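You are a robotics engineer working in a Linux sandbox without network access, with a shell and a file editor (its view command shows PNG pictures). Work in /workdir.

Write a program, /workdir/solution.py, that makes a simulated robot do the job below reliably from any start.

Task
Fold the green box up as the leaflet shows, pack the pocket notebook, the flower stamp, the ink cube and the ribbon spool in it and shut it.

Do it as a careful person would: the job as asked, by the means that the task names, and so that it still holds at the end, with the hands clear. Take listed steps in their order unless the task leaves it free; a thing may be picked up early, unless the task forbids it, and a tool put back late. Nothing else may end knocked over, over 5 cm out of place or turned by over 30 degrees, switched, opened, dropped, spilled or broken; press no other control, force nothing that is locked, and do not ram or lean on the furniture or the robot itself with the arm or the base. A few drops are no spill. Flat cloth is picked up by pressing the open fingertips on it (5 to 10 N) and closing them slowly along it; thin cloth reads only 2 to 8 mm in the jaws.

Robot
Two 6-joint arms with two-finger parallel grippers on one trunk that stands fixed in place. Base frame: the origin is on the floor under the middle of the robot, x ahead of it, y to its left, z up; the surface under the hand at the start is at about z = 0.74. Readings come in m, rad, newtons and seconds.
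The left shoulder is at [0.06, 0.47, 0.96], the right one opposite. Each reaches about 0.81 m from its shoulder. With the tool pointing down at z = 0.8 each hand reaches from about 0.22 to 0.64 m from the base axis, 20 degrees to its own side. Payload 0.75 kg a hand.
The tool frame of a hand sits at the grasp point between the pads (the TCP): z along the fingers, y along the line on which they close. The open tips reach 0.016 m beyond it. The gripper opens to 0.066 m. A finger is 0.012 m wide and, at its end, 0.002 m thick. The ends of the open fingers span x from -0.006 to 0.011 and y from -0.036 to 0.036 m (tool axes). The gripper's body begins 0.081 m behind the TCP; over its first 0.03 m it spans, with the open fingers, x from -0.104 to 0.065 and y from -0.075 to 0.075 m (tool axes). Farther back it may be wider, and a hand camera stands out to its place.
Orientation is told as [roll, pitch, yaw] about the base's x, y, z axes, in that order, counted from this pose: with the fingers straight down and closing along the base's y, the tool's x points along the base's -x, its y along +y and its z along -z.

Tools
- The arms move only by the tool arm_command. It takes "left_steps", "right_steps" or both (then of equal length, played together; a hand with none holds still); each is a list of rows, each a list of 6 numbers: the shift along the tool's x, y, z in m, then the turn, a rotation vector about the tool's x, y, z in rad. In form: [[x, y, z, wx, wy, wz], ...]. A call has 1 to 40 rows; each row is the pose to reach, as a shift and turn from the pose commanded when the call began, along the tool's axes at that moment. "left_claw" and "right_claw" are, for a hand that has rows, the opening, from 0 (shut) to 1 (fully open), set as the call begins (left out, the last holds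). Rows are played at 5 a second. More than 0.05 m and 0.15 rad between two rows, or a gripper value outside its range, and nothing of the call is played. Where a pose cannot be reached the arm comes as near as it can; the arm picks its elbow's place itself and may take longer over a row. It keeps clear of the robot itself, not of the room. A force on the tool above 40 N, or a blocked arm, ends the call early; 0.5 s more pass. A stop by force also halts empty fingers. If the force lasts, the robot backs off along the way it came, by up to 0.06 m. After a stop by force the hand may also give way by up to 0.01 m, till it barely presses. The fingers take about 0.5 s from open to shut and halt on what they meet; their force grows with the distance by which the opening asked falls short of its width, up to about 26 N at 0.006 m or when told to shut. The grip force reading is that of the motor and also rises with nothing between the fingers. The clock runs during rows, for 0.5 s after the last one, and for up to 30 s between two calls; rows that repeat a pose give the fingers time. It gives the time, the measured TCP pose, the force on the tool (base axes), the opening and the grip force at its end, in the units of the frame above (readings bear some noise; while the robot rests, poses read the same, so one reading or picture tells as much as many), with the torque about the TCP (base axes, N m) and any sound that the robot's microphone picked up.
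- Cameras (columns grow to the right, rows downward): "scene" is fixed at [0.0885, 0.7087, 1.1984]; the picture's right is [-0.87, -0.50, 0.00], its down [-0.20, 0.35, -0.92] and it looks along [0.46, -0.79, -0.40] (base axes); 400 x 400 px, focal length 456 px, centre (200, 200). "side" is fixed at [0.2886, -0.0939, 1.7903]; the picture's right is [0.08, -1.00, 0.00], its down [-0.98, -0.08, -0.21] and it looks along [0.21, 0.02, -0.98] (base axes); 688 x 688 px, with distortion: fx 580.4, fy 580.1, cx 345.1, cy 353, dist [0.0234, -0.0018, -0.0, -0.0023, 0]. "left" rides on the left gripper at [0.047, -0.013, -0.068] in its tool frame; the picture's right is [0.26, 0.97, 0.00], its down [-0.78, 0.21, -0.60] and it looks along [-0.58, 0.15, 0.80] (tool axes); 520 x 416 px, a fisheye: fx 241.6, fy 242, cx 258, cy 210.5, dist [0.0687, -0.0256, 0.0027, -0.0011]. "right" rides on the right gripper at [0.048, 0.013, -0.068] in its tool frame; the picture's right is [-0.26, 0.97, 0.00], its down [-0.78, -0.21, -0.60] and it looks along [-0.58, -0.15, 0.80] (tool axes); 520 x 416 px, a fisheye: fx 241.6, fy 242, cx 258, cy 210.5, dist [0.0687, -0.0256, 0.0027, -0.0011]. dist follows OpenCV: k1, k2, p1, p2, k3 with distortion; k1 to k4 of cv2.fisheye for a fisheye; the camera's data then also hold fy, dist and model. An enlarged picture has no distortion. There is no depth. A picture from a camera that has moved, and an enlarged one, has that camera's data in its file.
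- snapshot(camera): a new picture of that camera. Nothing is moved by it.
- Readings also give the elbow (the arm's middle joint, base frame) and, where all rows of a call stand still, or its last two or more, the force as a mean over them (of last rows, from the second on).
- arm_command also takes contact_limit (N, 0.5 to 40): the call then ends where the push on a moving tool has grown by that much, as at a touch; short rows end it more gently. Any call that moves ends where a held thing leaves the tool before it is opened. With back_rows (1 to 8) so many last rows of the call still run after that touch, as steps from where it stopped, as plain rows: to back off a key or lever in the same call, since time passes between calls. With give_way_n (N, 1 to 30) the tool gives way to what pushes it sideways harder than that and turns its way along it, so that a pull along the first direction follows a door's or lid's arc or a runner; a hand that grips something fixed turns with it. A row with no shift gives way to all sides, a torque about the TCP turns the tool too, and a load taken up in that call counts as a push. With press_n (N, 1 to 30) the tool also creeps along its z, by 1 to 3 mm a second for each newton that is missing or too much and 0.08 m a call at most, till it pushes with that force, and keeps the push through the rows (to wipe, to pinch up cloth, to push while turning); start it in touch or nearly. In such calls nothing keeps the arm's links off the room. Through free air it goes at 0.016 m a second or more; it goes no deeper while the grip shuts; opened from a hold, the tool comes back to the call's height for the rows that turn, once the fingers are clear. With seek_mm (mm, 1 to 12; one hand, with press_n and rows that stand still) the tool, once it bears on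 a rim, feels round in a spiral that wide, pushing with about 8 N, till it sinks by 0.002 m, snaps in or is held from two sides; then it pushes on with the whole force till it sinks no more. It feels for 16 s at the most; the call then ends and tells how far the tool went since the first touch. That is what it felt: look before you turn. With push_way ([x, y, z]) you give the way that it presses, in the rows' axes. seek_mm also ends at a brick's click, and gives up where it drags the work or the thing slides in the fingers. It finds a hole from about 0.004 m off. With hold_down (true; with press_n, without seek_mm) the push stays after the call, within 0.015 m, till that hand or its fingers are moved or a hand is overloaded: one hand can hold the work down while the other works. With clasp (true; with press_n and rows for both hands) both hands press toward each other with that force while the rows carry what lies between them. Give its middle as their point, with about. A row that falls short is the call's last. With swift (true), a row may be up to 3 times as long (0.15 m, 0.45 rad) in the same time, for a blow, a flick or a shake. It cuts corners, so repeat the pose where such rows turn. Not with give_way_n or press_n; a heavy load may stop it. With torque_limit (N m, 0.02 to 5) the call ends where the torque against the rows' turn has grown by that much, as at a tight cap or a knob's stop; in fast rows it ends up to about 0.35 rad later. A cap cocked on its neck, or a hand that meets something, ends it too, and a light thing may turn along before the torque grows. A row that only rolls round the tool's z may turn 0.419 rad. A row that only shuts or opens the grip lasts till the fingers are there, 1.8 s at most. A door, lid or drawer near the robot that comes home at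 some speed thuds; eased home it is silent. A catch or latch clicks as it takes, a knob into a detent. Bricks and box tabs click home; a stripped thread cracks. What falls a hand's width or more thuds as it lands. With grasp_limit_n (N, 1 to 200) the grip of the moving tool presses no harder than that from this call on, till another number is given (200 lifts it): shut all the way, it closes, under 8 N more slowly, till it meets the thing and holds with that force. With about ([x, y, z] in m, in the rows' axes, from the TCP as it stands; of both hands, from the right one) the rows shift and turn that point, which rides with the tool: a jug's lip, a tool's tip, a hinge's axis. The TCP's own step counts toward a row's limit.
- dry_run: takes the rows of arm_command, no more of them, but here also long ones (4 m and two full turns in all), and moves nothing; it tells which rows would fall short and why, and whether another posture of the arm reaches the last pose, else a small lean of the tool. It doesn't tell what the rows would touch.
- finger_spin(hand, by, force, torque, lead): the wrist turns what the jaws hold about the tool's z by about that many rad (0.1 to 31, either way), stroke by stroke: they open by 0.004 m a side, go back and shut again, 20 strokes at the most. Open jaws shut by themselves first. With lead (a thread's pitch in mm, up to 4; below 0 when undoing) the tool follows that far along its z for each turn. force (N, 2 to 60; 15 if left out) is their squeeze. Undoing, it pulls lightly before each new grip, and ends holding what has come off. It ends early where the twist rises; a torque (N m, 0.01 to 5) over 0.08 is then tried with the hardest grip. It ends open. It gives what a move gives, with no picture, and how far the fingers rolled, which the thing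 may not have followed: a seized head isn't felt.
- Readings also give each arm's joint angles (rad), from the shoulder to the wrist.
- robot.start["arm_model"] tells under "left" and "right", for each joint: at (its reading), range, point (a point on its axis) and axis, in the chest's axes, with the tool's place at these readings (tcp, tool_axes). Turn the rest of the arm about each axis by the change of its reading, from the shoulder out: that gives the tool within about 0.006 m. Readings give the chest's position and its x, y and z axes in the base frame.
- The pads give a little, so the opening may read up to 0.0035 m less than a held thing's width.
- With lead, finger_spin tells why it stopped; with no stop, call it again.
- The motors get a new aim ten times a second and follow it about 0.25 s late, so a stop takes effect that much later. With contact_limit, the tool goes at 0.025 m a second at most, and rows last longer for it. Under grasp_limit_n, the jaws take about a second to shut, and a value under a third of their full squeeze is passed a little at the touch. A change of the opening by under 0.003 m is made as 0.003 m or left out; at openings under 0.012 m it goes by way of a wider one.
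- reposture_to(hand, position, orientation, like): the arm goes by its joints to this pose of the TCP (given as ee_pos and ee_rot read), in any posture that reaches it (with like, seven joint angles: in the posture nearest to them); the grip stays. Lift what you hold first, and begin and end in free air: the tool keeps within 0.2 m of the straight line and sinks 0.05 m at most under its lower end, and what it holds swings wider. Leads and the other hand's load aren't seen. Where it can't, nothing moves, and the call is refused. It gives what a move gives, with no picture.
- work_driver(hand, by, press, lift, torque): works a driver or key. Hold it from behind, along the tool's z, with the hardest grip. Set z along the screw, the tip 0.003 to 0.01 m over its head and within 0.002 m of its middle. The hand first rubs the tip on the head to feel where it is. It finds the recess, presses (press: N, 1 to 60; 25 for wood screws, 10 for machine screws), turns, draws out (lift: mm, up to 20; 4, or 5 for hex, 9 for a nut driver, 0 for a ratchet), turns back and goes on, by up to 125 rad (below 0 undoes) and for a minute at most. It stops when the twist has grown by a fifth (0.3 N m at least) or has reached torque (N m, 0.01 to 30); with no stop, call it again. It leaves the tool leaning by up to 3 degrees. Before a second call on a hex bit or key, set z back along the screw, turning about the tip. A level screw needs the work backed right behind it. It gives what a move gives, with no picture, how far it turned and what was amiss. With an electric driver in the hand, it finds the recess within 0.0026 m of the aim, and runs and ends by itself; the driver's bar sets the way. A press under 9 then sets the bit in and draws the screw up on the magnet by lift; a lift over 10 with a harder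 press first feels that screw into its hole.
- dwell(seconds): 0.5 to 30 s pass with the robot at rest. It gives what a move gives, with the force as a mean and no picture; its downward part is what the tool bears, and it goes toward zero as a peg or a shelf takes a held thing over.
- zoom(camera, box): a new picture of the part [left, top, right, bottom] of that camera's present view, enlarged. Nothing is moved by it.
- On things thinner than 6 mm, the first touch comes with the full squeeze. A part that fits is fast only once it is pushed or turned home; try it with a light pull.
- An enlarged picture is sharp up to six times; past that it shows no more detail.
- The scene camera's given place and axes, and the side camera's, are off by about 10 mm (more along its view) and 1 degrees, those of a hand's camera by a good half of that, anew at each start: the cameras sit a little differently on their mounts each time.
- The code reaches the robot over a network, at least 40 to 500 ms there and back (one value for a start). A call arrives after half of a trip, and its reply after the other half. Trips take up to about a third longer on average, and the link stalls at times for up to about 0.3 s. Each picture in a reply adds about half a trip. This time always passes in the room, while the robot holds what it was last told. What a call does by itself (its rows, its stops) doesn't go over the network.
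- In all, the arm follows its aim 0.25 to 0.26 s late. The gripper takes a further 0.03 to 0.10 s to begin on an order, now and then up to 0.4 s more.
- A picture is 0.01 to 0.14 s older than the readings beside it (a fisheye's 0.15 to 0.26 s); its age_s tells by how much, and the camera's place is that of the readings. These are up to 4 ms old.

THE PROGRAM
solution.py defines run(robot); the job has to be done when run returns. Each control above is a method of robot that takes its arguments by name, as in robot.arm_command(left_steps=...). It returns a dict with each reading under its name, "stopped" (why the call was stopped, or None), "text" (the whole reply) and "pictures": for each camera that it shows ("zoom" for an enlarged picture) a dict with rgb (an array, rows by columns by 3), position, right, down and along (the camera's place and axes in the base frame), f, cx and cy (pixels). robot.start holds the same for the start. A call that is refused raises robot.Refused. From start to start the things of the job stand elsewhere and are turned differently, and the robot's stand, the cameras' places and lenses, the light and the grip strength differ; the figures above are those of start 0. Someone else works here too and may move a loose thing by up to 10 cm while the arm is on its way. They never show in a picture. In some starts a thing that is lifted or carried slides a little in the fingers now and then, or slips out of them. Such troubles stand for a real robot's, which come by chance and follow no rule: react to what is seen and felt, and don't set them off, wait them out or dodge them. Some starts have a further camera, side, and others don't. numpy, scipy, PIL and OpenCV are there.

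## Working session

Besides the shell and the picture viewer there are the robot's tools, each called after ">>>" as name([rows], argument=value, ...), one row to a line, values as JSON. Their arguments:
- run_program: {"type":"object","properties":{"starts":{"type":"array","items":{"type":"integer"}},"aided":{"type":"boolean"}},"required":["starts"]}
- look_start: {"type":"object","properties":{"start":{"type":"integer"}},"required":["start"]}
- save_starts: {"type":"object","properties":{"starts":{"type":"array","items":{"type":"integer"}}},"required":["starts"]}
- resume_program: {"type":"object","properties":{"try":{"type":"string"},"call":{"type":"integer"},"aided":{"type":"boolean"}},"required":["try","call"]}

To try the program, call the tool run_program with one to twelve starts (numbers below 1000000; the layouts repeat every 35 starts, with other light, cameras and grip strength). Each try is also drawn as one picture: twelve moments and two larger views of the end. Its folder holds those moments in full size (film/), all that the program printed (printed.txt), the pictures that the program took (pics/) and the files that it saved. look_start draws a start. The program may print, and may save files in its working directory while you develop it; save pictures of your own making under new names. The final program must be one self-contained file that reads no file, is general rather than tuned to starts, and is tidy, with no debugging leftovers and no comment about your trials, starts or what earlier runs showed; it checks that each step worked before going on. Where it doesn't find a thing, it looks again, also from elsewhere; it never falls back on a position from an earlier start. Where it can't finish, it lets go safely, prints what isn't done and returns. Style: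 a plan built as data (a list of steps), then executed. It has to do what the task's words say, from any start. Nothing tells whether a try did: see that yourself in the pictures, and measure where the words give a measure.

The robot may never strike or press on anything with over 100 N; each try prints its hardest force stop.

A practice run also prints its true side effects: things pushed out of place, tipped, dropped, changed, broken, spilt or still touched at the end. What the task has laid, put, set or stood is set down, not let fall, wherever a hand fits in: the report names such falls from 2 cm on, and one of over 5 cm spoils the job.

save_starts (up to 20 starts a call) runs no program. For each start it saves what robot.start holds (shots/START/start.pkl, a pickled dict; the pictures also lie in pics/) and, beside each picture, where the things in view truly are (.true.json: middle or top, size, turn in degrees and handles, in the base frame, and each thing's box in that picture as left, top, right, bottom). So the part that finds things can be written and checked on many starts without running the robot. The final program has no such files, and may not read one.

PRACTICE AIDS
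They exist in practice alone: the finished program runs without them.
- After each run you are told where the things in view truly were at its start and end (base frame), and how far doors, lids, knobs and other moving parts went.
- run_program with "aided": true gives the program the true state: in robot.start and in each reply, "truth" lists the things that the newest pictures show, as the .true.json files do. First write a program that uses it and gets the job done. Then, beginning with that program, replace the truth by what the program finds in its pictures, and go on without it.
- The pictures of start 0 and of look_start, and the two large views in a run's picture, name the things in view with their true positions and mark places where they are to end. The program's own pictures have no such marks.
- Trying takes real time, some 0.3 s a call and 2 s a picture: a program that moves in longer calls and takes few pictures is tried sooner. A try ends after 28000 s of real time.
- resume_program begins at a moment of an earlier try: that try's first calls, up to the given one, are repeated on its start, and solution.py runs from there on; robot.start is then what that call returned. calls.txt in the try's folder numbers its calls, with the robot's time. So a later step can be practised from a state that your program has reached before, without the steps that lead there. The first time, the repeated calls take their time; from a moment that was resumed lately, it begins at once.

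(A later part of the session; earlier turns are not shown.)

```bash
cd /workdir; ls; ls src dev; wc -l src/*.py dev/*.py; cat src/a_core.py
```

```text
dev
pics
runs
shots
solution.py
src
start0
dev:
__pycache__
cal0.pkl
cal1.py
cal2.py
cal3.py
cal4.py
ctr
exp.py
exp2.py
fing.py
geo.py
h.py
head.py
idn.py
lib.py
m.png
m2.png
mont.py
rect.py
tab.py
tab2.py
vis.py

src:
a_core.py
b_box.py
d_plan.py
e_fold.py
  335 src/a_core.py
   75 src/b_box.py
  139 src/d_plan.py
  307 src/e_fold.py
   15 dev/cal1.py
   38 dev/cal2.py
   27 dev/cal3.py
   17 dev/cal4.py
  163 dev/exp.py
   77 dev/exp2.py
   60 dev/fing.py
   19 dev/geo.py
   88 dev/h.py
    6 dev/head.py
   19 dev/idn.py
  183 dev/lib.py
   16 dev/mont.py
   24 dev/rect.py
   14 dev/tab.py
    9 dev/tab2.py
   75 dev/vis.py
 1706 total
"""Folds the mailer box as its leaflet shows, packs the four things and shuts the lid.

Lengths are in mm and angles in degrees, except joint angles (rad) and what goes to the robot.
"""
import copy
import itertools
import re
from collections import namedtuple

import cv2
import numpy as np
from scipy.ndimage import map_coordinates
from scipy.optimize import least_squares
from scipy.spatial.transform import Rotation


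class Trouble(Exception):
    """A step did not do what it should."""


# ---------------------------------------------------------------- geometry

X, Y, Z = np.eye(3)


def sin(angle):
    return np.sin(np.radians(angle))


def cos(angle):
    return np.cos(np.radians(angle))


def unit(v):
    return v / (np.linalg.norm(v, axis=-1, keepdims=True) + 1e-12)


def pose(place, axes=np.eye(3)):
    T = np.zeros(np.shape(place)[:-1] + (4, 4))
    T[..., :3, :3], T[..., :3, 3], T[..., 3, 3] = axes, place, 1
    return T


def shift(x, y, z):
    return pose(np.array([x, y, z], float))


def about(axis, rad):
    """Rotation matrices about the x, y or z axis (0, 1, 2)."""
    i, j = (axis + 1) % 3, (axis + 2) % 3
    R = np.zeros(np.shape(rad) + (3, 3))
    R[..., axis, axis] = 1
    R[..., i, i] = R[..., j, j] = np.cos(rad)
    R[..., j, i] = np.sin(rad)
    R[..., i, j] = -R[..., j, i]
    return R


def turn(axis, angle):
    return pose(np.zeros(3), about(axis, np.radians(angle)))


def nudge(x):
    """The pose of a shift and a rotation vector."""
    return pose(x[:3], Rotation.from_rotvec(x[3:]).as_matrix())


def apart(A, B):
    """The shift and rotation vector that lead from A to B, in A's axes."""
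    D = inverse(A) @ B
    return np.r_[D[:3, 3], Rotation.from_matrix(D[:3, :3]).as_rotvec()]


def inverse(T):
    return pose(-T[:3, :3].T @ T[:3, 3], T[:3, :3].T)


def carry(T, points):
    return np.asarray(points, float) @ T[:3, :3].T + T[:3, 3]


def raised(T, height):
    return shift(0, 0, height) @ T


def heading(T):
    return np.degrees(np.arctan2(T[1, 0], T[0, 0]))


def wrap(angle, period=360):
    return (angle + period / 2) % period - period / 2


def parts(A, B, step, swing):
    d = apart(A, B)
    return max(1, int(np.ceil(max(np.linalg.norm(d[:3]) / step, np.degrees(np.linalg.norm(d[3:])) / swing))))


def line(A, B, count):
    d = apart(A, B)
    return [A @ nudge(d * (i + 1) / count) for i in range(count)]


# ---------------------------------------------------------------- arms

DOWN = np.diag([-1.0, 1, -1, 1])
TIP = np.array([3.5, 0, 16])
OPEN = 66.0
UPPER, BEND, FOREARM, WRIST = np.hypot(60, 300), np.arctan2(60, 300), 300.0, 199.7
LOW = np.array([-3.054, -1.815, 0.035, -3.054, -1.8326, -3.054])
HIGH = np.array([3.054, 1.2217, 3.1067, 3.054, 2.199, 3.054])
LINK_MASS = np.array([0.79, 0.32, 0.41, 0.12, 0.6])
SOFT = np.array([8, 4, 4, 23, 9, 20]) * 1e-3
SAG = np.array([0, 2.7, 1.3, 23, 9, 20]) * 1e-3
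STICK = np.array([1.2, 1.0, 7, 2.7, 3.3, 2.2]) * 1e-3
STICK_LOADED = np.array([0, 1.7, 0, 0, 0, 0]) * 1e-3
FINGER_BALLS = np.array([(0, 2, -5, 5), (-1, 6, -21, 10), (-3, 10, -38, 16), (-3, 14, -58, 22), (-3, 15, -82, 24)])
BODY_BALLS = np.array([(9, y, -110, 27) for y in (-58, -30, 0, 30, 58)]
                      + [(-3, 0, -134, 36), (-3, 0, -176, 32), (-3, 0, -216, 42), (-88, 0, -108, 33),
                         (-58, 0, -126, 26), (57, 13, -92, 18), (39, 13, -104, 14)])
FINGERS = 2 * len(FINGER_BALLS)


def tool_reading(reply, name):
    axes = Rotation.from_euler("xyz", reply[name + "_ee_rot"]).as_matrix()
    return pose(1000 * np.array(reply[name + "_ee_pos"]), axes) @ DOWN


class Hand:
    """One arm. Its poses are those of the point between the fingertips' ends."""

    def __init__(self, name, reply):
        self.name = name
        self.sign = 1 if name == "right" else -1
        self.shoulder = np.array([60.0, -470 * self.sign, 960])
        self.offsets, self.base, self.tip = np.zeros(6), np.eye(4), pose(TIP)
        self.load = None
        self.take(reply)
        self.reset(self.read, self.reading)

    def take(self, reply):
        self.reading = tool_reading(reply, self.name)
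        self.read = self.solve_as_read(self.reading)
        self.width = 1000 * reply[self.name + "_width"]
        self.squeeze = reply[self.name + "_gripper_force"]
        self.force = np.array(reply[self.name + "_force"])

    def reset(self, goal, sent):
        self.goal, self.sent = goal, sent
        self.way, self.trim, self.push = np.zeros(6), np.zeros(6), np.zeros(3)

    def links(self, q):
        swing = about(2, self.sign * q[..., 0])
        fore = swing @ about(1, q[..., 1] + q[..., 2])
        roll = fore @ about(2, self.sign * q[..., 3])
        tool = roll @ about(1, q[..., 4]) @ about(2, self.sign * q[..., 5])
        elbow = self.shoulder + UPPER * (swing @ about(1, q[..., 1] + BEND))[..., 2]
        return swing, fore, roll, tool, elbow, elbow + FOREARM * fore[..., 2]

    def as_read(self, q):
        *_, tool, _, wrist = self.links(q)
        return pose(wrist + WRIST * tool[..., 2], tool)

    def solve_as_read(self, T):
        d = T[..., :3, 3] - WRIST * T[..., :3, 2] - self.shoulder
        c = np.clip(((d * d).sum(-1) - UPPER ** 2 - FOREARM ** 2) / (2 * UPPER * FOREARM), -1, 1)
        elbow, swing = np.arccos(c), np.arctan2(d[..., 1], d[..., 0])
        up = (np.arctan2(np.hypot(d[..., 0], d[..., 1]), d[..., 2])
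              - np.arctan2(FOREARM * np.sin(elbow), UPPER + FOREARM * c))
        M = np.swapaxes(about(2, swing) @ about(1, up + elbow), -1, -2) @ T[..., :3, :3]
        return np.stack([self.sign * swing, up - BEND, elbow + BEND,
                         self.sign * np.arctan2(M[..., 1, 2], M[..., 0, 2]), np.arccos(np.clip(M[..., 2, 2], -1, 1)),
                         self.sign * np.arctan2(M[..., 2, 1], -M[..., 2, 0])], -1)

    def at(self, q=None):
        return self.base @ self.as_read((self.read if q is None else q) + self.offsets) @ self.tip

    def solve(self, T):
        return self.solve_as_read(inverse(self.base) @ T @ inverse(self.tip)) - self.offsets

    @staticmethod
    def margin(q):
        """How far the postures along a path keep from limits, a stretched elbow and a straight wrist."""
        room = np.minimum(np.minimum(q - LOW, HIGH - q).min(-1), np.minimum(q[..., 4] - 0.2, 0.7 * (q[..., 2] - 0.5)))
        jumps = np.abs(np.diff(q, axis=-2)).max(axis=(-1, -2), initial=0) > 2.5
        return np.where(jumps, -1, room.min(-1))

    def mechanics(self, q):
        """The joint torques of the arm's weight (N m) and the fingertip's motion per joint (m/rad)."""
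        swing, fore, roll, tool, elbow, wrist = self.links(q)
        axes = np.array([self.sign * Z, swing[:, 1], swing[:, 1], self.sign * fore[:, 2], roll[:, 1],
                         self.sign * tool[:, 2]])
        pivots = np.array([self.shoulder, self.shoulder, elbow, wrist, wrist, wrist])
        masses = np.array([0.32 * self.shoulder + 0.68 * elbow, 0.65 * elbow + 0.35 * wrist,
                           0.15 * elbow + 0.85 * wrist, wrist + tool @ [0, 0, 46], wrist + tool @ [-25, 0, 100]])
        levers = (np.cross(masses - pivots[:, None], -Z) * axes[:, None]).sum(-1) / 1000
        weight = (9.81 * LINK_MASS * levers * (np.arange(1, 6) >= np.arange(6)[:, None])).sum(1)
        return weight, np.cross(axes, wrist + (WRIST + TIP[2]) * tool[:, 2] - pivots) / 1000

    def aim(self, q, push):
        """The command that brings the soft joints to q, against weight and friction, pushing with push."""
        weight, motion = self.mechanics(q)
        self.way, self.goal = np.clip(self.way + (q - self.goal) / 0.003, -1, 1), q
        friction = (STICK + STICK_LOADED * np.abs(weight - motion @ push)) * self.way
        return self.as_read(q - SAG * weight + friction + self.trim + SOFT * (motion @ push))

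    def balls(self, q, width):
        """Spheres that enclose the fingers, the gripper and the forearm: centres and radii."""
        own = np.concatenate([FINGER_BALLS * [1, side, 1, 1] + [0, side * width / 2, 0, 0] for side in (-1, 1)]
                             + [BODY_BALLS * [1, self.sign, 1, 1]])
        T = self.at(q)
        *_, elbow, wrist = self.links(q + self.offsets)
        share = np.linspace(0.17, 1, 6)[:, None]
        centres = [own[:, :3] @ np.swapaxes(T[..., :3, :3], -1, -2) + T[..., None, :3, 3],
                   wrist[..., None, :] * (1 - share) + elbow[..., None, :] * share]
        return np.concatenate(centres, -2), np.r_[own[:, 3], [45] * 6]


class Rig:
    """Moves the two arms."""

    def __init__(self, robot):
        self.robot = robot
        self.hands = self.left, self.right = [Hand(name, robot.start) for name in ("left", "right")]

    def other(self, hand):
        return self.left if hand is self.right else self.right

    def call(self, control, **arguments):
        try:
            reply = getattr(self.robot, control)(**arguments)
        except self.robot.Refused as refusal:
            raise Trouble(f"{control} was refused: {refusal}")
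        if "left_ee_pos" in reply:
            for hand in self.hands:
                hand.take(reply)
        return reply

    def wait(self, seconds):
        self.call("dwell", seconds=seconds)

    def anchor(self, hand, q=None):
        """Gives the arm an absolute command, from which later rows are counted."""
        q = hand.goal if q is None else q
        T = hand.as_read(q - SAG * hand.mechanics(q)[0])
        self.call("reposture_to", hand=hand.name, position=(T[:3, 3] / 1000).tolist(),
                  orientation=Rotation.from_matrix((T @ DOWN)[:3, :3]).as_euler("xyz").tolist())
        hand.reset(q, T)

    def play(self, postures, pushes=None, widths=None, **options):
        """Plays equally long lists of postures; a new push sets in over the first three."""
        first = {hand: hand.push for hand in postures}
        for hand, push in (pushes or {}).items():
            hand.push = np.array(push, float)
        for hand, width in (widths or {}).items():
            options[hand.name + "_claw"] = float(np.clip(width / OPEN, 0, 1))
        count = len(next(iter(postures.values())))
        shares = np.minimum(1, np.arange(1, count + 1) / min(count, 3))
        rows = [{hand: hand.aim(postures[hand][i], first[hand] + share * (hand.push - first[hand])) for hand in postures}
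                for i, share in enumerate(shares)]
        for _ in range(count + 4):
            rows = self.send(self.subdivide(rows), options)
            if not rows:
                return
        raise Trouble("the arm keeps stopping")

    @staticmethod
    def subdivide(rows):
        fine = [{hand: hand.sent for hand in rows[0]}]
        for row in rows:
            pieces = max(parts(fine[-1][hand], T, 48, 8.4) for hand, T in row.items())
            fine += [dict(zip(row, poses)) for poses in zip(*[line(fine[-1][hand], T, pieces) for hand, T in row.items()])]
        return fine[1:]

    def send(self, rows, options):
        """Plays as many rows as one call takes and returns those still to play."""
        steps = {hand.name + "_steps": [(apart(hand.sent, row[hand]) / [1e3, 1e3, 1e3, 1, 1, 1]).tolist()
                                        for row in rows[:40]] for hand in rows[0]}
        stopped = self.call("arm_command", **steps, **options)["stopped"]
        for hand, T in rows[:40][-1].items():
            hand.sent = hand.reading if stopped else T
        if not stopped:
            return rows[40:]
        row = re.search(r"row (\d+)", stopped)
        if row and "left the tool" in stopped and not any(hand.load for hand in rows[0]):
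            return rows[min(int(row[1]), len(rows)) - 1:]
        for hand in rows[0]:
            hand.reset(hand.read, hand.reading)
        raise Trouble(f"the arm {stopped}")

    def move_both(self, paths, pushes=None, widths=None, step=12, swing=4, hold=0, **options):
        """Takes each hand along straight lines through its poses, at step mm and swing degrees a row."""
        postures = {hand: [] for hand in paths}
        last = {hand: hand.at(hand.goal) for hand in paths}
        for poses in zip(*paths.values()):
            count = max(parts(last[hand], T, step, swing) for hand, T in zip(paths, poses))
            for hand, T in zip(paths, poses):
                postures[hand] += list(hand.solve(np.array(line(last[hand], T, count))))
                last[hand] = T
        for hand in paths:
            postures[hand] += postures[hand][-1:] * hold
            if hand.margin(np.array([hand.goal] + postures[hand])[1:]) < -0.06:
                raise Trouble(f"the {hand.name} arm cannot follow its path")
        self.play(postures, pushes, widths, **options)

    def move(self, hand, *poses, push=None, width=None, **options):
        self.move_both({hand: poses}, None if push is None else {hand: push},
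                       None if width is None else {hand: width}, **options)

    def stay(self, hand, rows, **options):
        self.move(hand, hand.at(hand.goal), hold=rows - 1, **options)

    def correct(self, hand, gain=0.7):
        """Learns from the readings how much the next commands must lead; returns the miss in mm."""
        miss = hand.goal - hand.read
        hand.way = np.where(np.abs(miss) > 0.002, np.sign(miss), hand.way)
        hand.trim = np.clip(hand.trim + gain * miss * (np.abs(miss) > 0.001), -0.008 / SOFT.min() * SOFT - 0.03,
                            0.008 / SOFT.min() * SOFT + 0.03)
        return self.miss(hand)

    @staticmethod
    def miss(hand):
        return np.linalg.norm(hand.at()[:3, 3] - hand.at(hand.goal)[:3, 3])

    def settle(self, hand, tries=3, within=1.2):
        for _ in range(tries):
            if self.miss(hand) < within:
                break
            self.correct(hand)
            self.stay(hand, 2)

    def ease(self, hand, *poses, **options):
        """A move that takes all push off the hand."""
        hand.trim = np.zeros(6)
        self.move(hand, *poses, push=np.zeros(3), **options)
```

```bash
cd /workdir; cat src/b_box.py src/d_plan.py
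```

```text
# ---------------------------------------------------------------- the box

CARD = 3.0
Panel = namedtuple("Panel", "parent hinge outward outline")
Block = namedtuple("Block", "name frame low high")


def symmetric(*half):
    return [*half, *[(-x, y) for x, y in reversed(half)]]


def both_sides(name, parent, hinge, outward, outline):
    """A panel on the right of the blank and its mirror image on the left."""
    mirror = np.array([-1, 1])
    return {name.format("right"): Panel(parent.format("right"), hinge, outward, np.array(outline)),
            name.format("left"): Panel(parent.format("left"), hinge * mirror, outward * mirror,
                                       np.array(outline)[::-1] * mirror)}


def across(name, parent, y, *half):
    return {name: Panel(parent, (0, y), (0, np.sign(y)), np.array(symmetric(*half)))}


# Outlines and creases as they lie in the flat blank: origin in the middle of the base, y toward the lid.
PANELS = {
    "base": Panel(None, (0, 0), (0, 1), np.array(symmetric((86.5, -81.6), (86.5, 81.6)))),
    **both_sides("{} side", "base", (86.5, 0), (1, 0), [(86.5, -78.3), (133.5, -78.3), (133.5, 78.3), (86.5, 78.3)]),
    **both_sides("{} front ear", "{} side", (110.8, -78.3), (0, -1),
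                 [(89.8, -137.8), (121.3, -137.8), (131.8, -118), (131.8, -78.3), (89.8, -78.3)]),
    **both_sides("{} back ear", "{} side", (110.8, 78.3), (0, 1),
                 [(89.8, 78.3), (131.8, 78.3), (131.8, 113), (121.3, 132.5), (89.8, 132.5)]),
    **across("front wall", "base", -81.6, (88, -128.6), (88, -81.6)),
    **across("wall top", "front wall", -128.6, (83.5, -135.2), (83.5, -128.6)),
    **across("inner wall", "wall top", -135.2, (30, -180), (32, -182.8), (63, -182.8), (65, -180), (80.7, -180),
             (83.5, -135.2)),
    **across("back wall", "base", 81.6, (86.5, 81.6), (86.5, 128.6)),
    **across("lid", "back wall", 128.6, (82.1, 128.6), (82.1, 281.7)),
    **both_sides("{} lid wing", "lid", (82.1, 205), (1, 0),
                 [(82.1, 135), (89.5, 136.7), (97.3, 141.5), (105.4, 150.2), (113.5, 163), (121.3, 178),
                  (121.3, 260), (82.1, 275.3)]),
    **across("lid flap", "lid", 281.7, (77, 281.7), (65.7, 320.5)),
}
CREASED = [name for name in PANELS if name != "base"]
# A crease's frame has x along the crease, y out along the unfolded panel and z out of the inner face.
CREASE = {name: pose(np.r_[p.hinge, 0], np.stack([np.cross([*p.outward, 0], Z), [*p.outward, 0], Z], 1))
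          for name, p in PANELS.items()}
OUTLINE = {name: carry(inverse(CREASE[name]), np.c_[p.outline, np.zeros(len(p.outline))]) for name, p in PANELS.items()}
LENGTH = {name: outline[:, 1].max() for name, outline in OUTLINE.items()}
BREADTH = {name: np.ptp(outline[:, 0]) for name, outline in OUTLINE.items()}


class Box:
    """Where the box stands and how far each crease is folded."""

    def __init__(self, place):
        self.place = place
        self.angle = dict.fromkeys(PANELS, 0.0)

    def folded(self, angles):
        box = copy.deepcopy(self)
        box.angle.update(angles)
        return box

    def crease(self, name):
        parent = PANELS[name].parent
        return self.place if parent is None else self.panel(parent) @ inverse(CREASE[parent]) @ CREASE[name]

    def panel(self, name):
        return self.crease(name) @ turn(0, self.angle[name])

    def blocks(self):
        return [Block(name, self.panel(name), outline.min(0) - Z * CARD / 2, outline.max(0) + Z * CARD / 2)
                for name, outline in OUTLINE.items()]


# ---------------------------------------------------------------- choosing postures and paths

PLATFORM = Block("platform", np.eye(4), np.array([-500, -700, 0]), np.array([180, 700, 835]))
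LEANS = (-25, -15, -8, 0, 8, 15, 25)
Choice = namedtuple("Choice", "score hand options postures")


def finger_shape():
    back = np.repeat(np.arange(0, 60, 1.0), 8)
    across_share, outer = np.resize(np.linspace(0, 1, 4), len(back)), np.resize([0] * 4 + [1] * 4, len(back))
    return np.stack([(1 - across_share) * (-4.75 - 0.35 * back) + across_share * (4.8 + 0.215 * back),
                     np.where(outer, 2.7 + 0.398 * back, 0.095 * back), -back], 1)


FINGER = finger_shape()
SHUT_FINGERS = np.r_[FINGER, FINGER * [1, -1, 1]]


def jaws(crease, along, lean, flip):
    """Poses whose jaws close across a crease: the inner fingertip out from and above it, the hand rolled inward."""
    def at(out, up, roll=0, width=0):
        return (crease @ shift(along, out, up) @ turn(0, roll) @ turn(1, lean)
                @ shift(-4.8 * np.sign(lean), width / 2, 0) @ turn(0, 180) @ turn(2, 180 * flip))
    return at


def leaning(hand, place, lean, spin, bearing=0):
    """A downward pose at place whose fingers point away from the shoulder by lean."""
    d = place - hand.shoulder
    return pose(place) @ turn(2, np.degrees(np.arctan2(d[1], d[0])) + bearing) @ turn(1, -lean) @ DOWN @ turn(2, spin)


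def touching(panel, name, along, out, axes, face=-1):
    """The pose in which shut fingers just touch a panel's outer face (or its inner one: face 1)."""
    T = pose(carry(panel, [along, out, 0]), axes[:3, :3])
    points = carry(inverse(panel) @ T, SHUT_FINGERS)
    over = (np.abs(points[:, 0]) < BREADTH[name] / 2) & (points[:, 1] < LENGTH[name])
    return pose(face * panel[:3, 2] * ((-face * points[over, 2]).max() + CARD / 2)) @ T


def block_gap(block, centres, radii):
    local = carry(inverse(block.frame), centres)
    return (np.linalg.norm(local - np.clip(local, block.low, block.high), axis=-1) - radii).min(-1)


def ball_gap(a, b):
    (pa, ra), (pb, rb) = a, b
    square = (pa * pa).sum(-1)[..., None] + (pb * pb).sum(-1)[..., None, :] - 2 * pa @ np.swapaxes(pb, -1, -2)
    return (np.sqrt(np.maximum(square, 0)) - ra[:, None] - rb).min(axis=(-1, -2))


class Planner(Rig):
    """Keeps the arms off the room, the work and each other."""

    def __init__(self, robot):
        super().__init__(robot)
        self.table, self.box, self.leaflet, self.things = 740.0, None, None, {}

    def obstacles(self, boxes=None):
        boxes = boxes or filter(None, [self.box])
        return [PLATFORM, *filter(None, [self.leaflet]), *self.things.values(),
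                *[block for box in boxes for block in box.blocks()]]

    def clearance(self, hand, q, width, touch=None, boxes=None, other=True):
        """The free room round the hand in each posture. The fingers may touch the table and what touch names."""
        centres, radii = hand.balls(q, width)
        fingers, body = (centres[..., :FINGERS, :], radii[:FINGERS]), (centres[..., FINGERS:, :], radii[FINGERS:])
        low = (centres, radii) if touch is None else body
        room = (low[0][..., 2] - low[1]).min(-1) - self.table
        for block in self.obstacles(boxes):
            room = np.minimum(room, block_gap(block, *body))
            if touch is None:
                room = np.minimum(room, block_gap(block, *fingers))
            elif block.name not in touch:
                room = np.minimum(room, 2 * block_gap(block, *fingers) + 4)
        if other:
            second = self.other(hand)
            room = np.minimum(room, ball_gap((centres, radii), second.balls(second.goal, second.width)))
        return room

    def choices(self, hands, path, width, touch, cost=None, boxes=None, other=True, **options):
        """Rates path(hand, **options) for every mix of the options; the best comes first."""
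        mixes = [dict(zip(options, values)) for values in itertools.product(*options.values())]
        found = []
        for hand in hands:
            q = hand.solve(np.array([path(hand, **mix) for mix in mixes]))
            margin = hand.margin(q)
            fit = np.flatnonzero(margin > 0)
            if len(fit):
                room = self.clearance(hand, q[fit], width, touch, boxes, other).min(-1)
                found += [Choice(min(margin[i] / 0.25, free / 20, 1) - (cost(**mixes[i]) if cost else 0),
                                 hand, mixes[i], q[i]) for i, free in zip(fit, room) if free > -5]
        if not found:
            raise Trouble("no posture reaches the work")
        return sorted(found, key=lambda choice: -choice.score)

    def route(self, hand, q, width):
        """A path by the joints to posture q, lifted as far as it has to be."""
        lift = np.array([0, -1, 0, 0, 1, 0])

        def above(posture, height):
            steps = posture + np.arange(0, 0.9, 0.02)[:, None] * lift
            steps = np.clip(steps, LOW + 0.03, HIGH - 0.03)
            return steps[np.argmin(np.abs(hand.at(steps)[:, 2, 3] - height))]

        def rows(*stops):
            return np.concatenate([np.linspace(a, b, int(np.abs((b - a) * [1.2, 1.2, 1, 1, 1, 0.7]).max() / 0.08) + 2)[1:]
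                                   for a, b in zip(stops, stops[1:])])

        routes = [rows(hand.goal, q)]
        for between, height in itertools.product(([], [self.rest(hand)]), (90, 130, 180, 240, 300)):
            routes.append(rows(hand.goal, *[above(p, self.table + height) for p in (hand.goal, *between, q)], q))
        wanted = min(25, self.clearance(hand, np.array([hand.goal, q]), width).min() - 1)
        rooms = []
        for postures in routes:
            rooms.append(self.clearance(hand, postures, width).min())
            if rooms[-1] >= wanted:
                break
        if max(rooms) < min(0, wanted):
            raise Trouble(f"no free way for the {hand.name} hand")
        return list(routes[np.argmax(rooms)])

    def travel(self, hand, T, width=None):
        q = hand.solve(T) if np.ndim(T) == 2 else T
        hand.trim = np.zeros(6)
        self.play({hand: self.route(hand, q, max(hand.width, width or 0))}, {hand: np.zeros(3)},
                  None if width is None else {hand: width})

    @staticmethod
    def rest(hand):
        return np.array([-0.25, -0.25, 1.6, 0, 1.5, 0])

    def park(self, *hands):
        for hand in hands or self.hands:
            if np.abs(hand.goal - self.rest(hand)).max() > 0.02:
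                self.travel(hand, self.rest(hand))
                self.anchor(hand)
```

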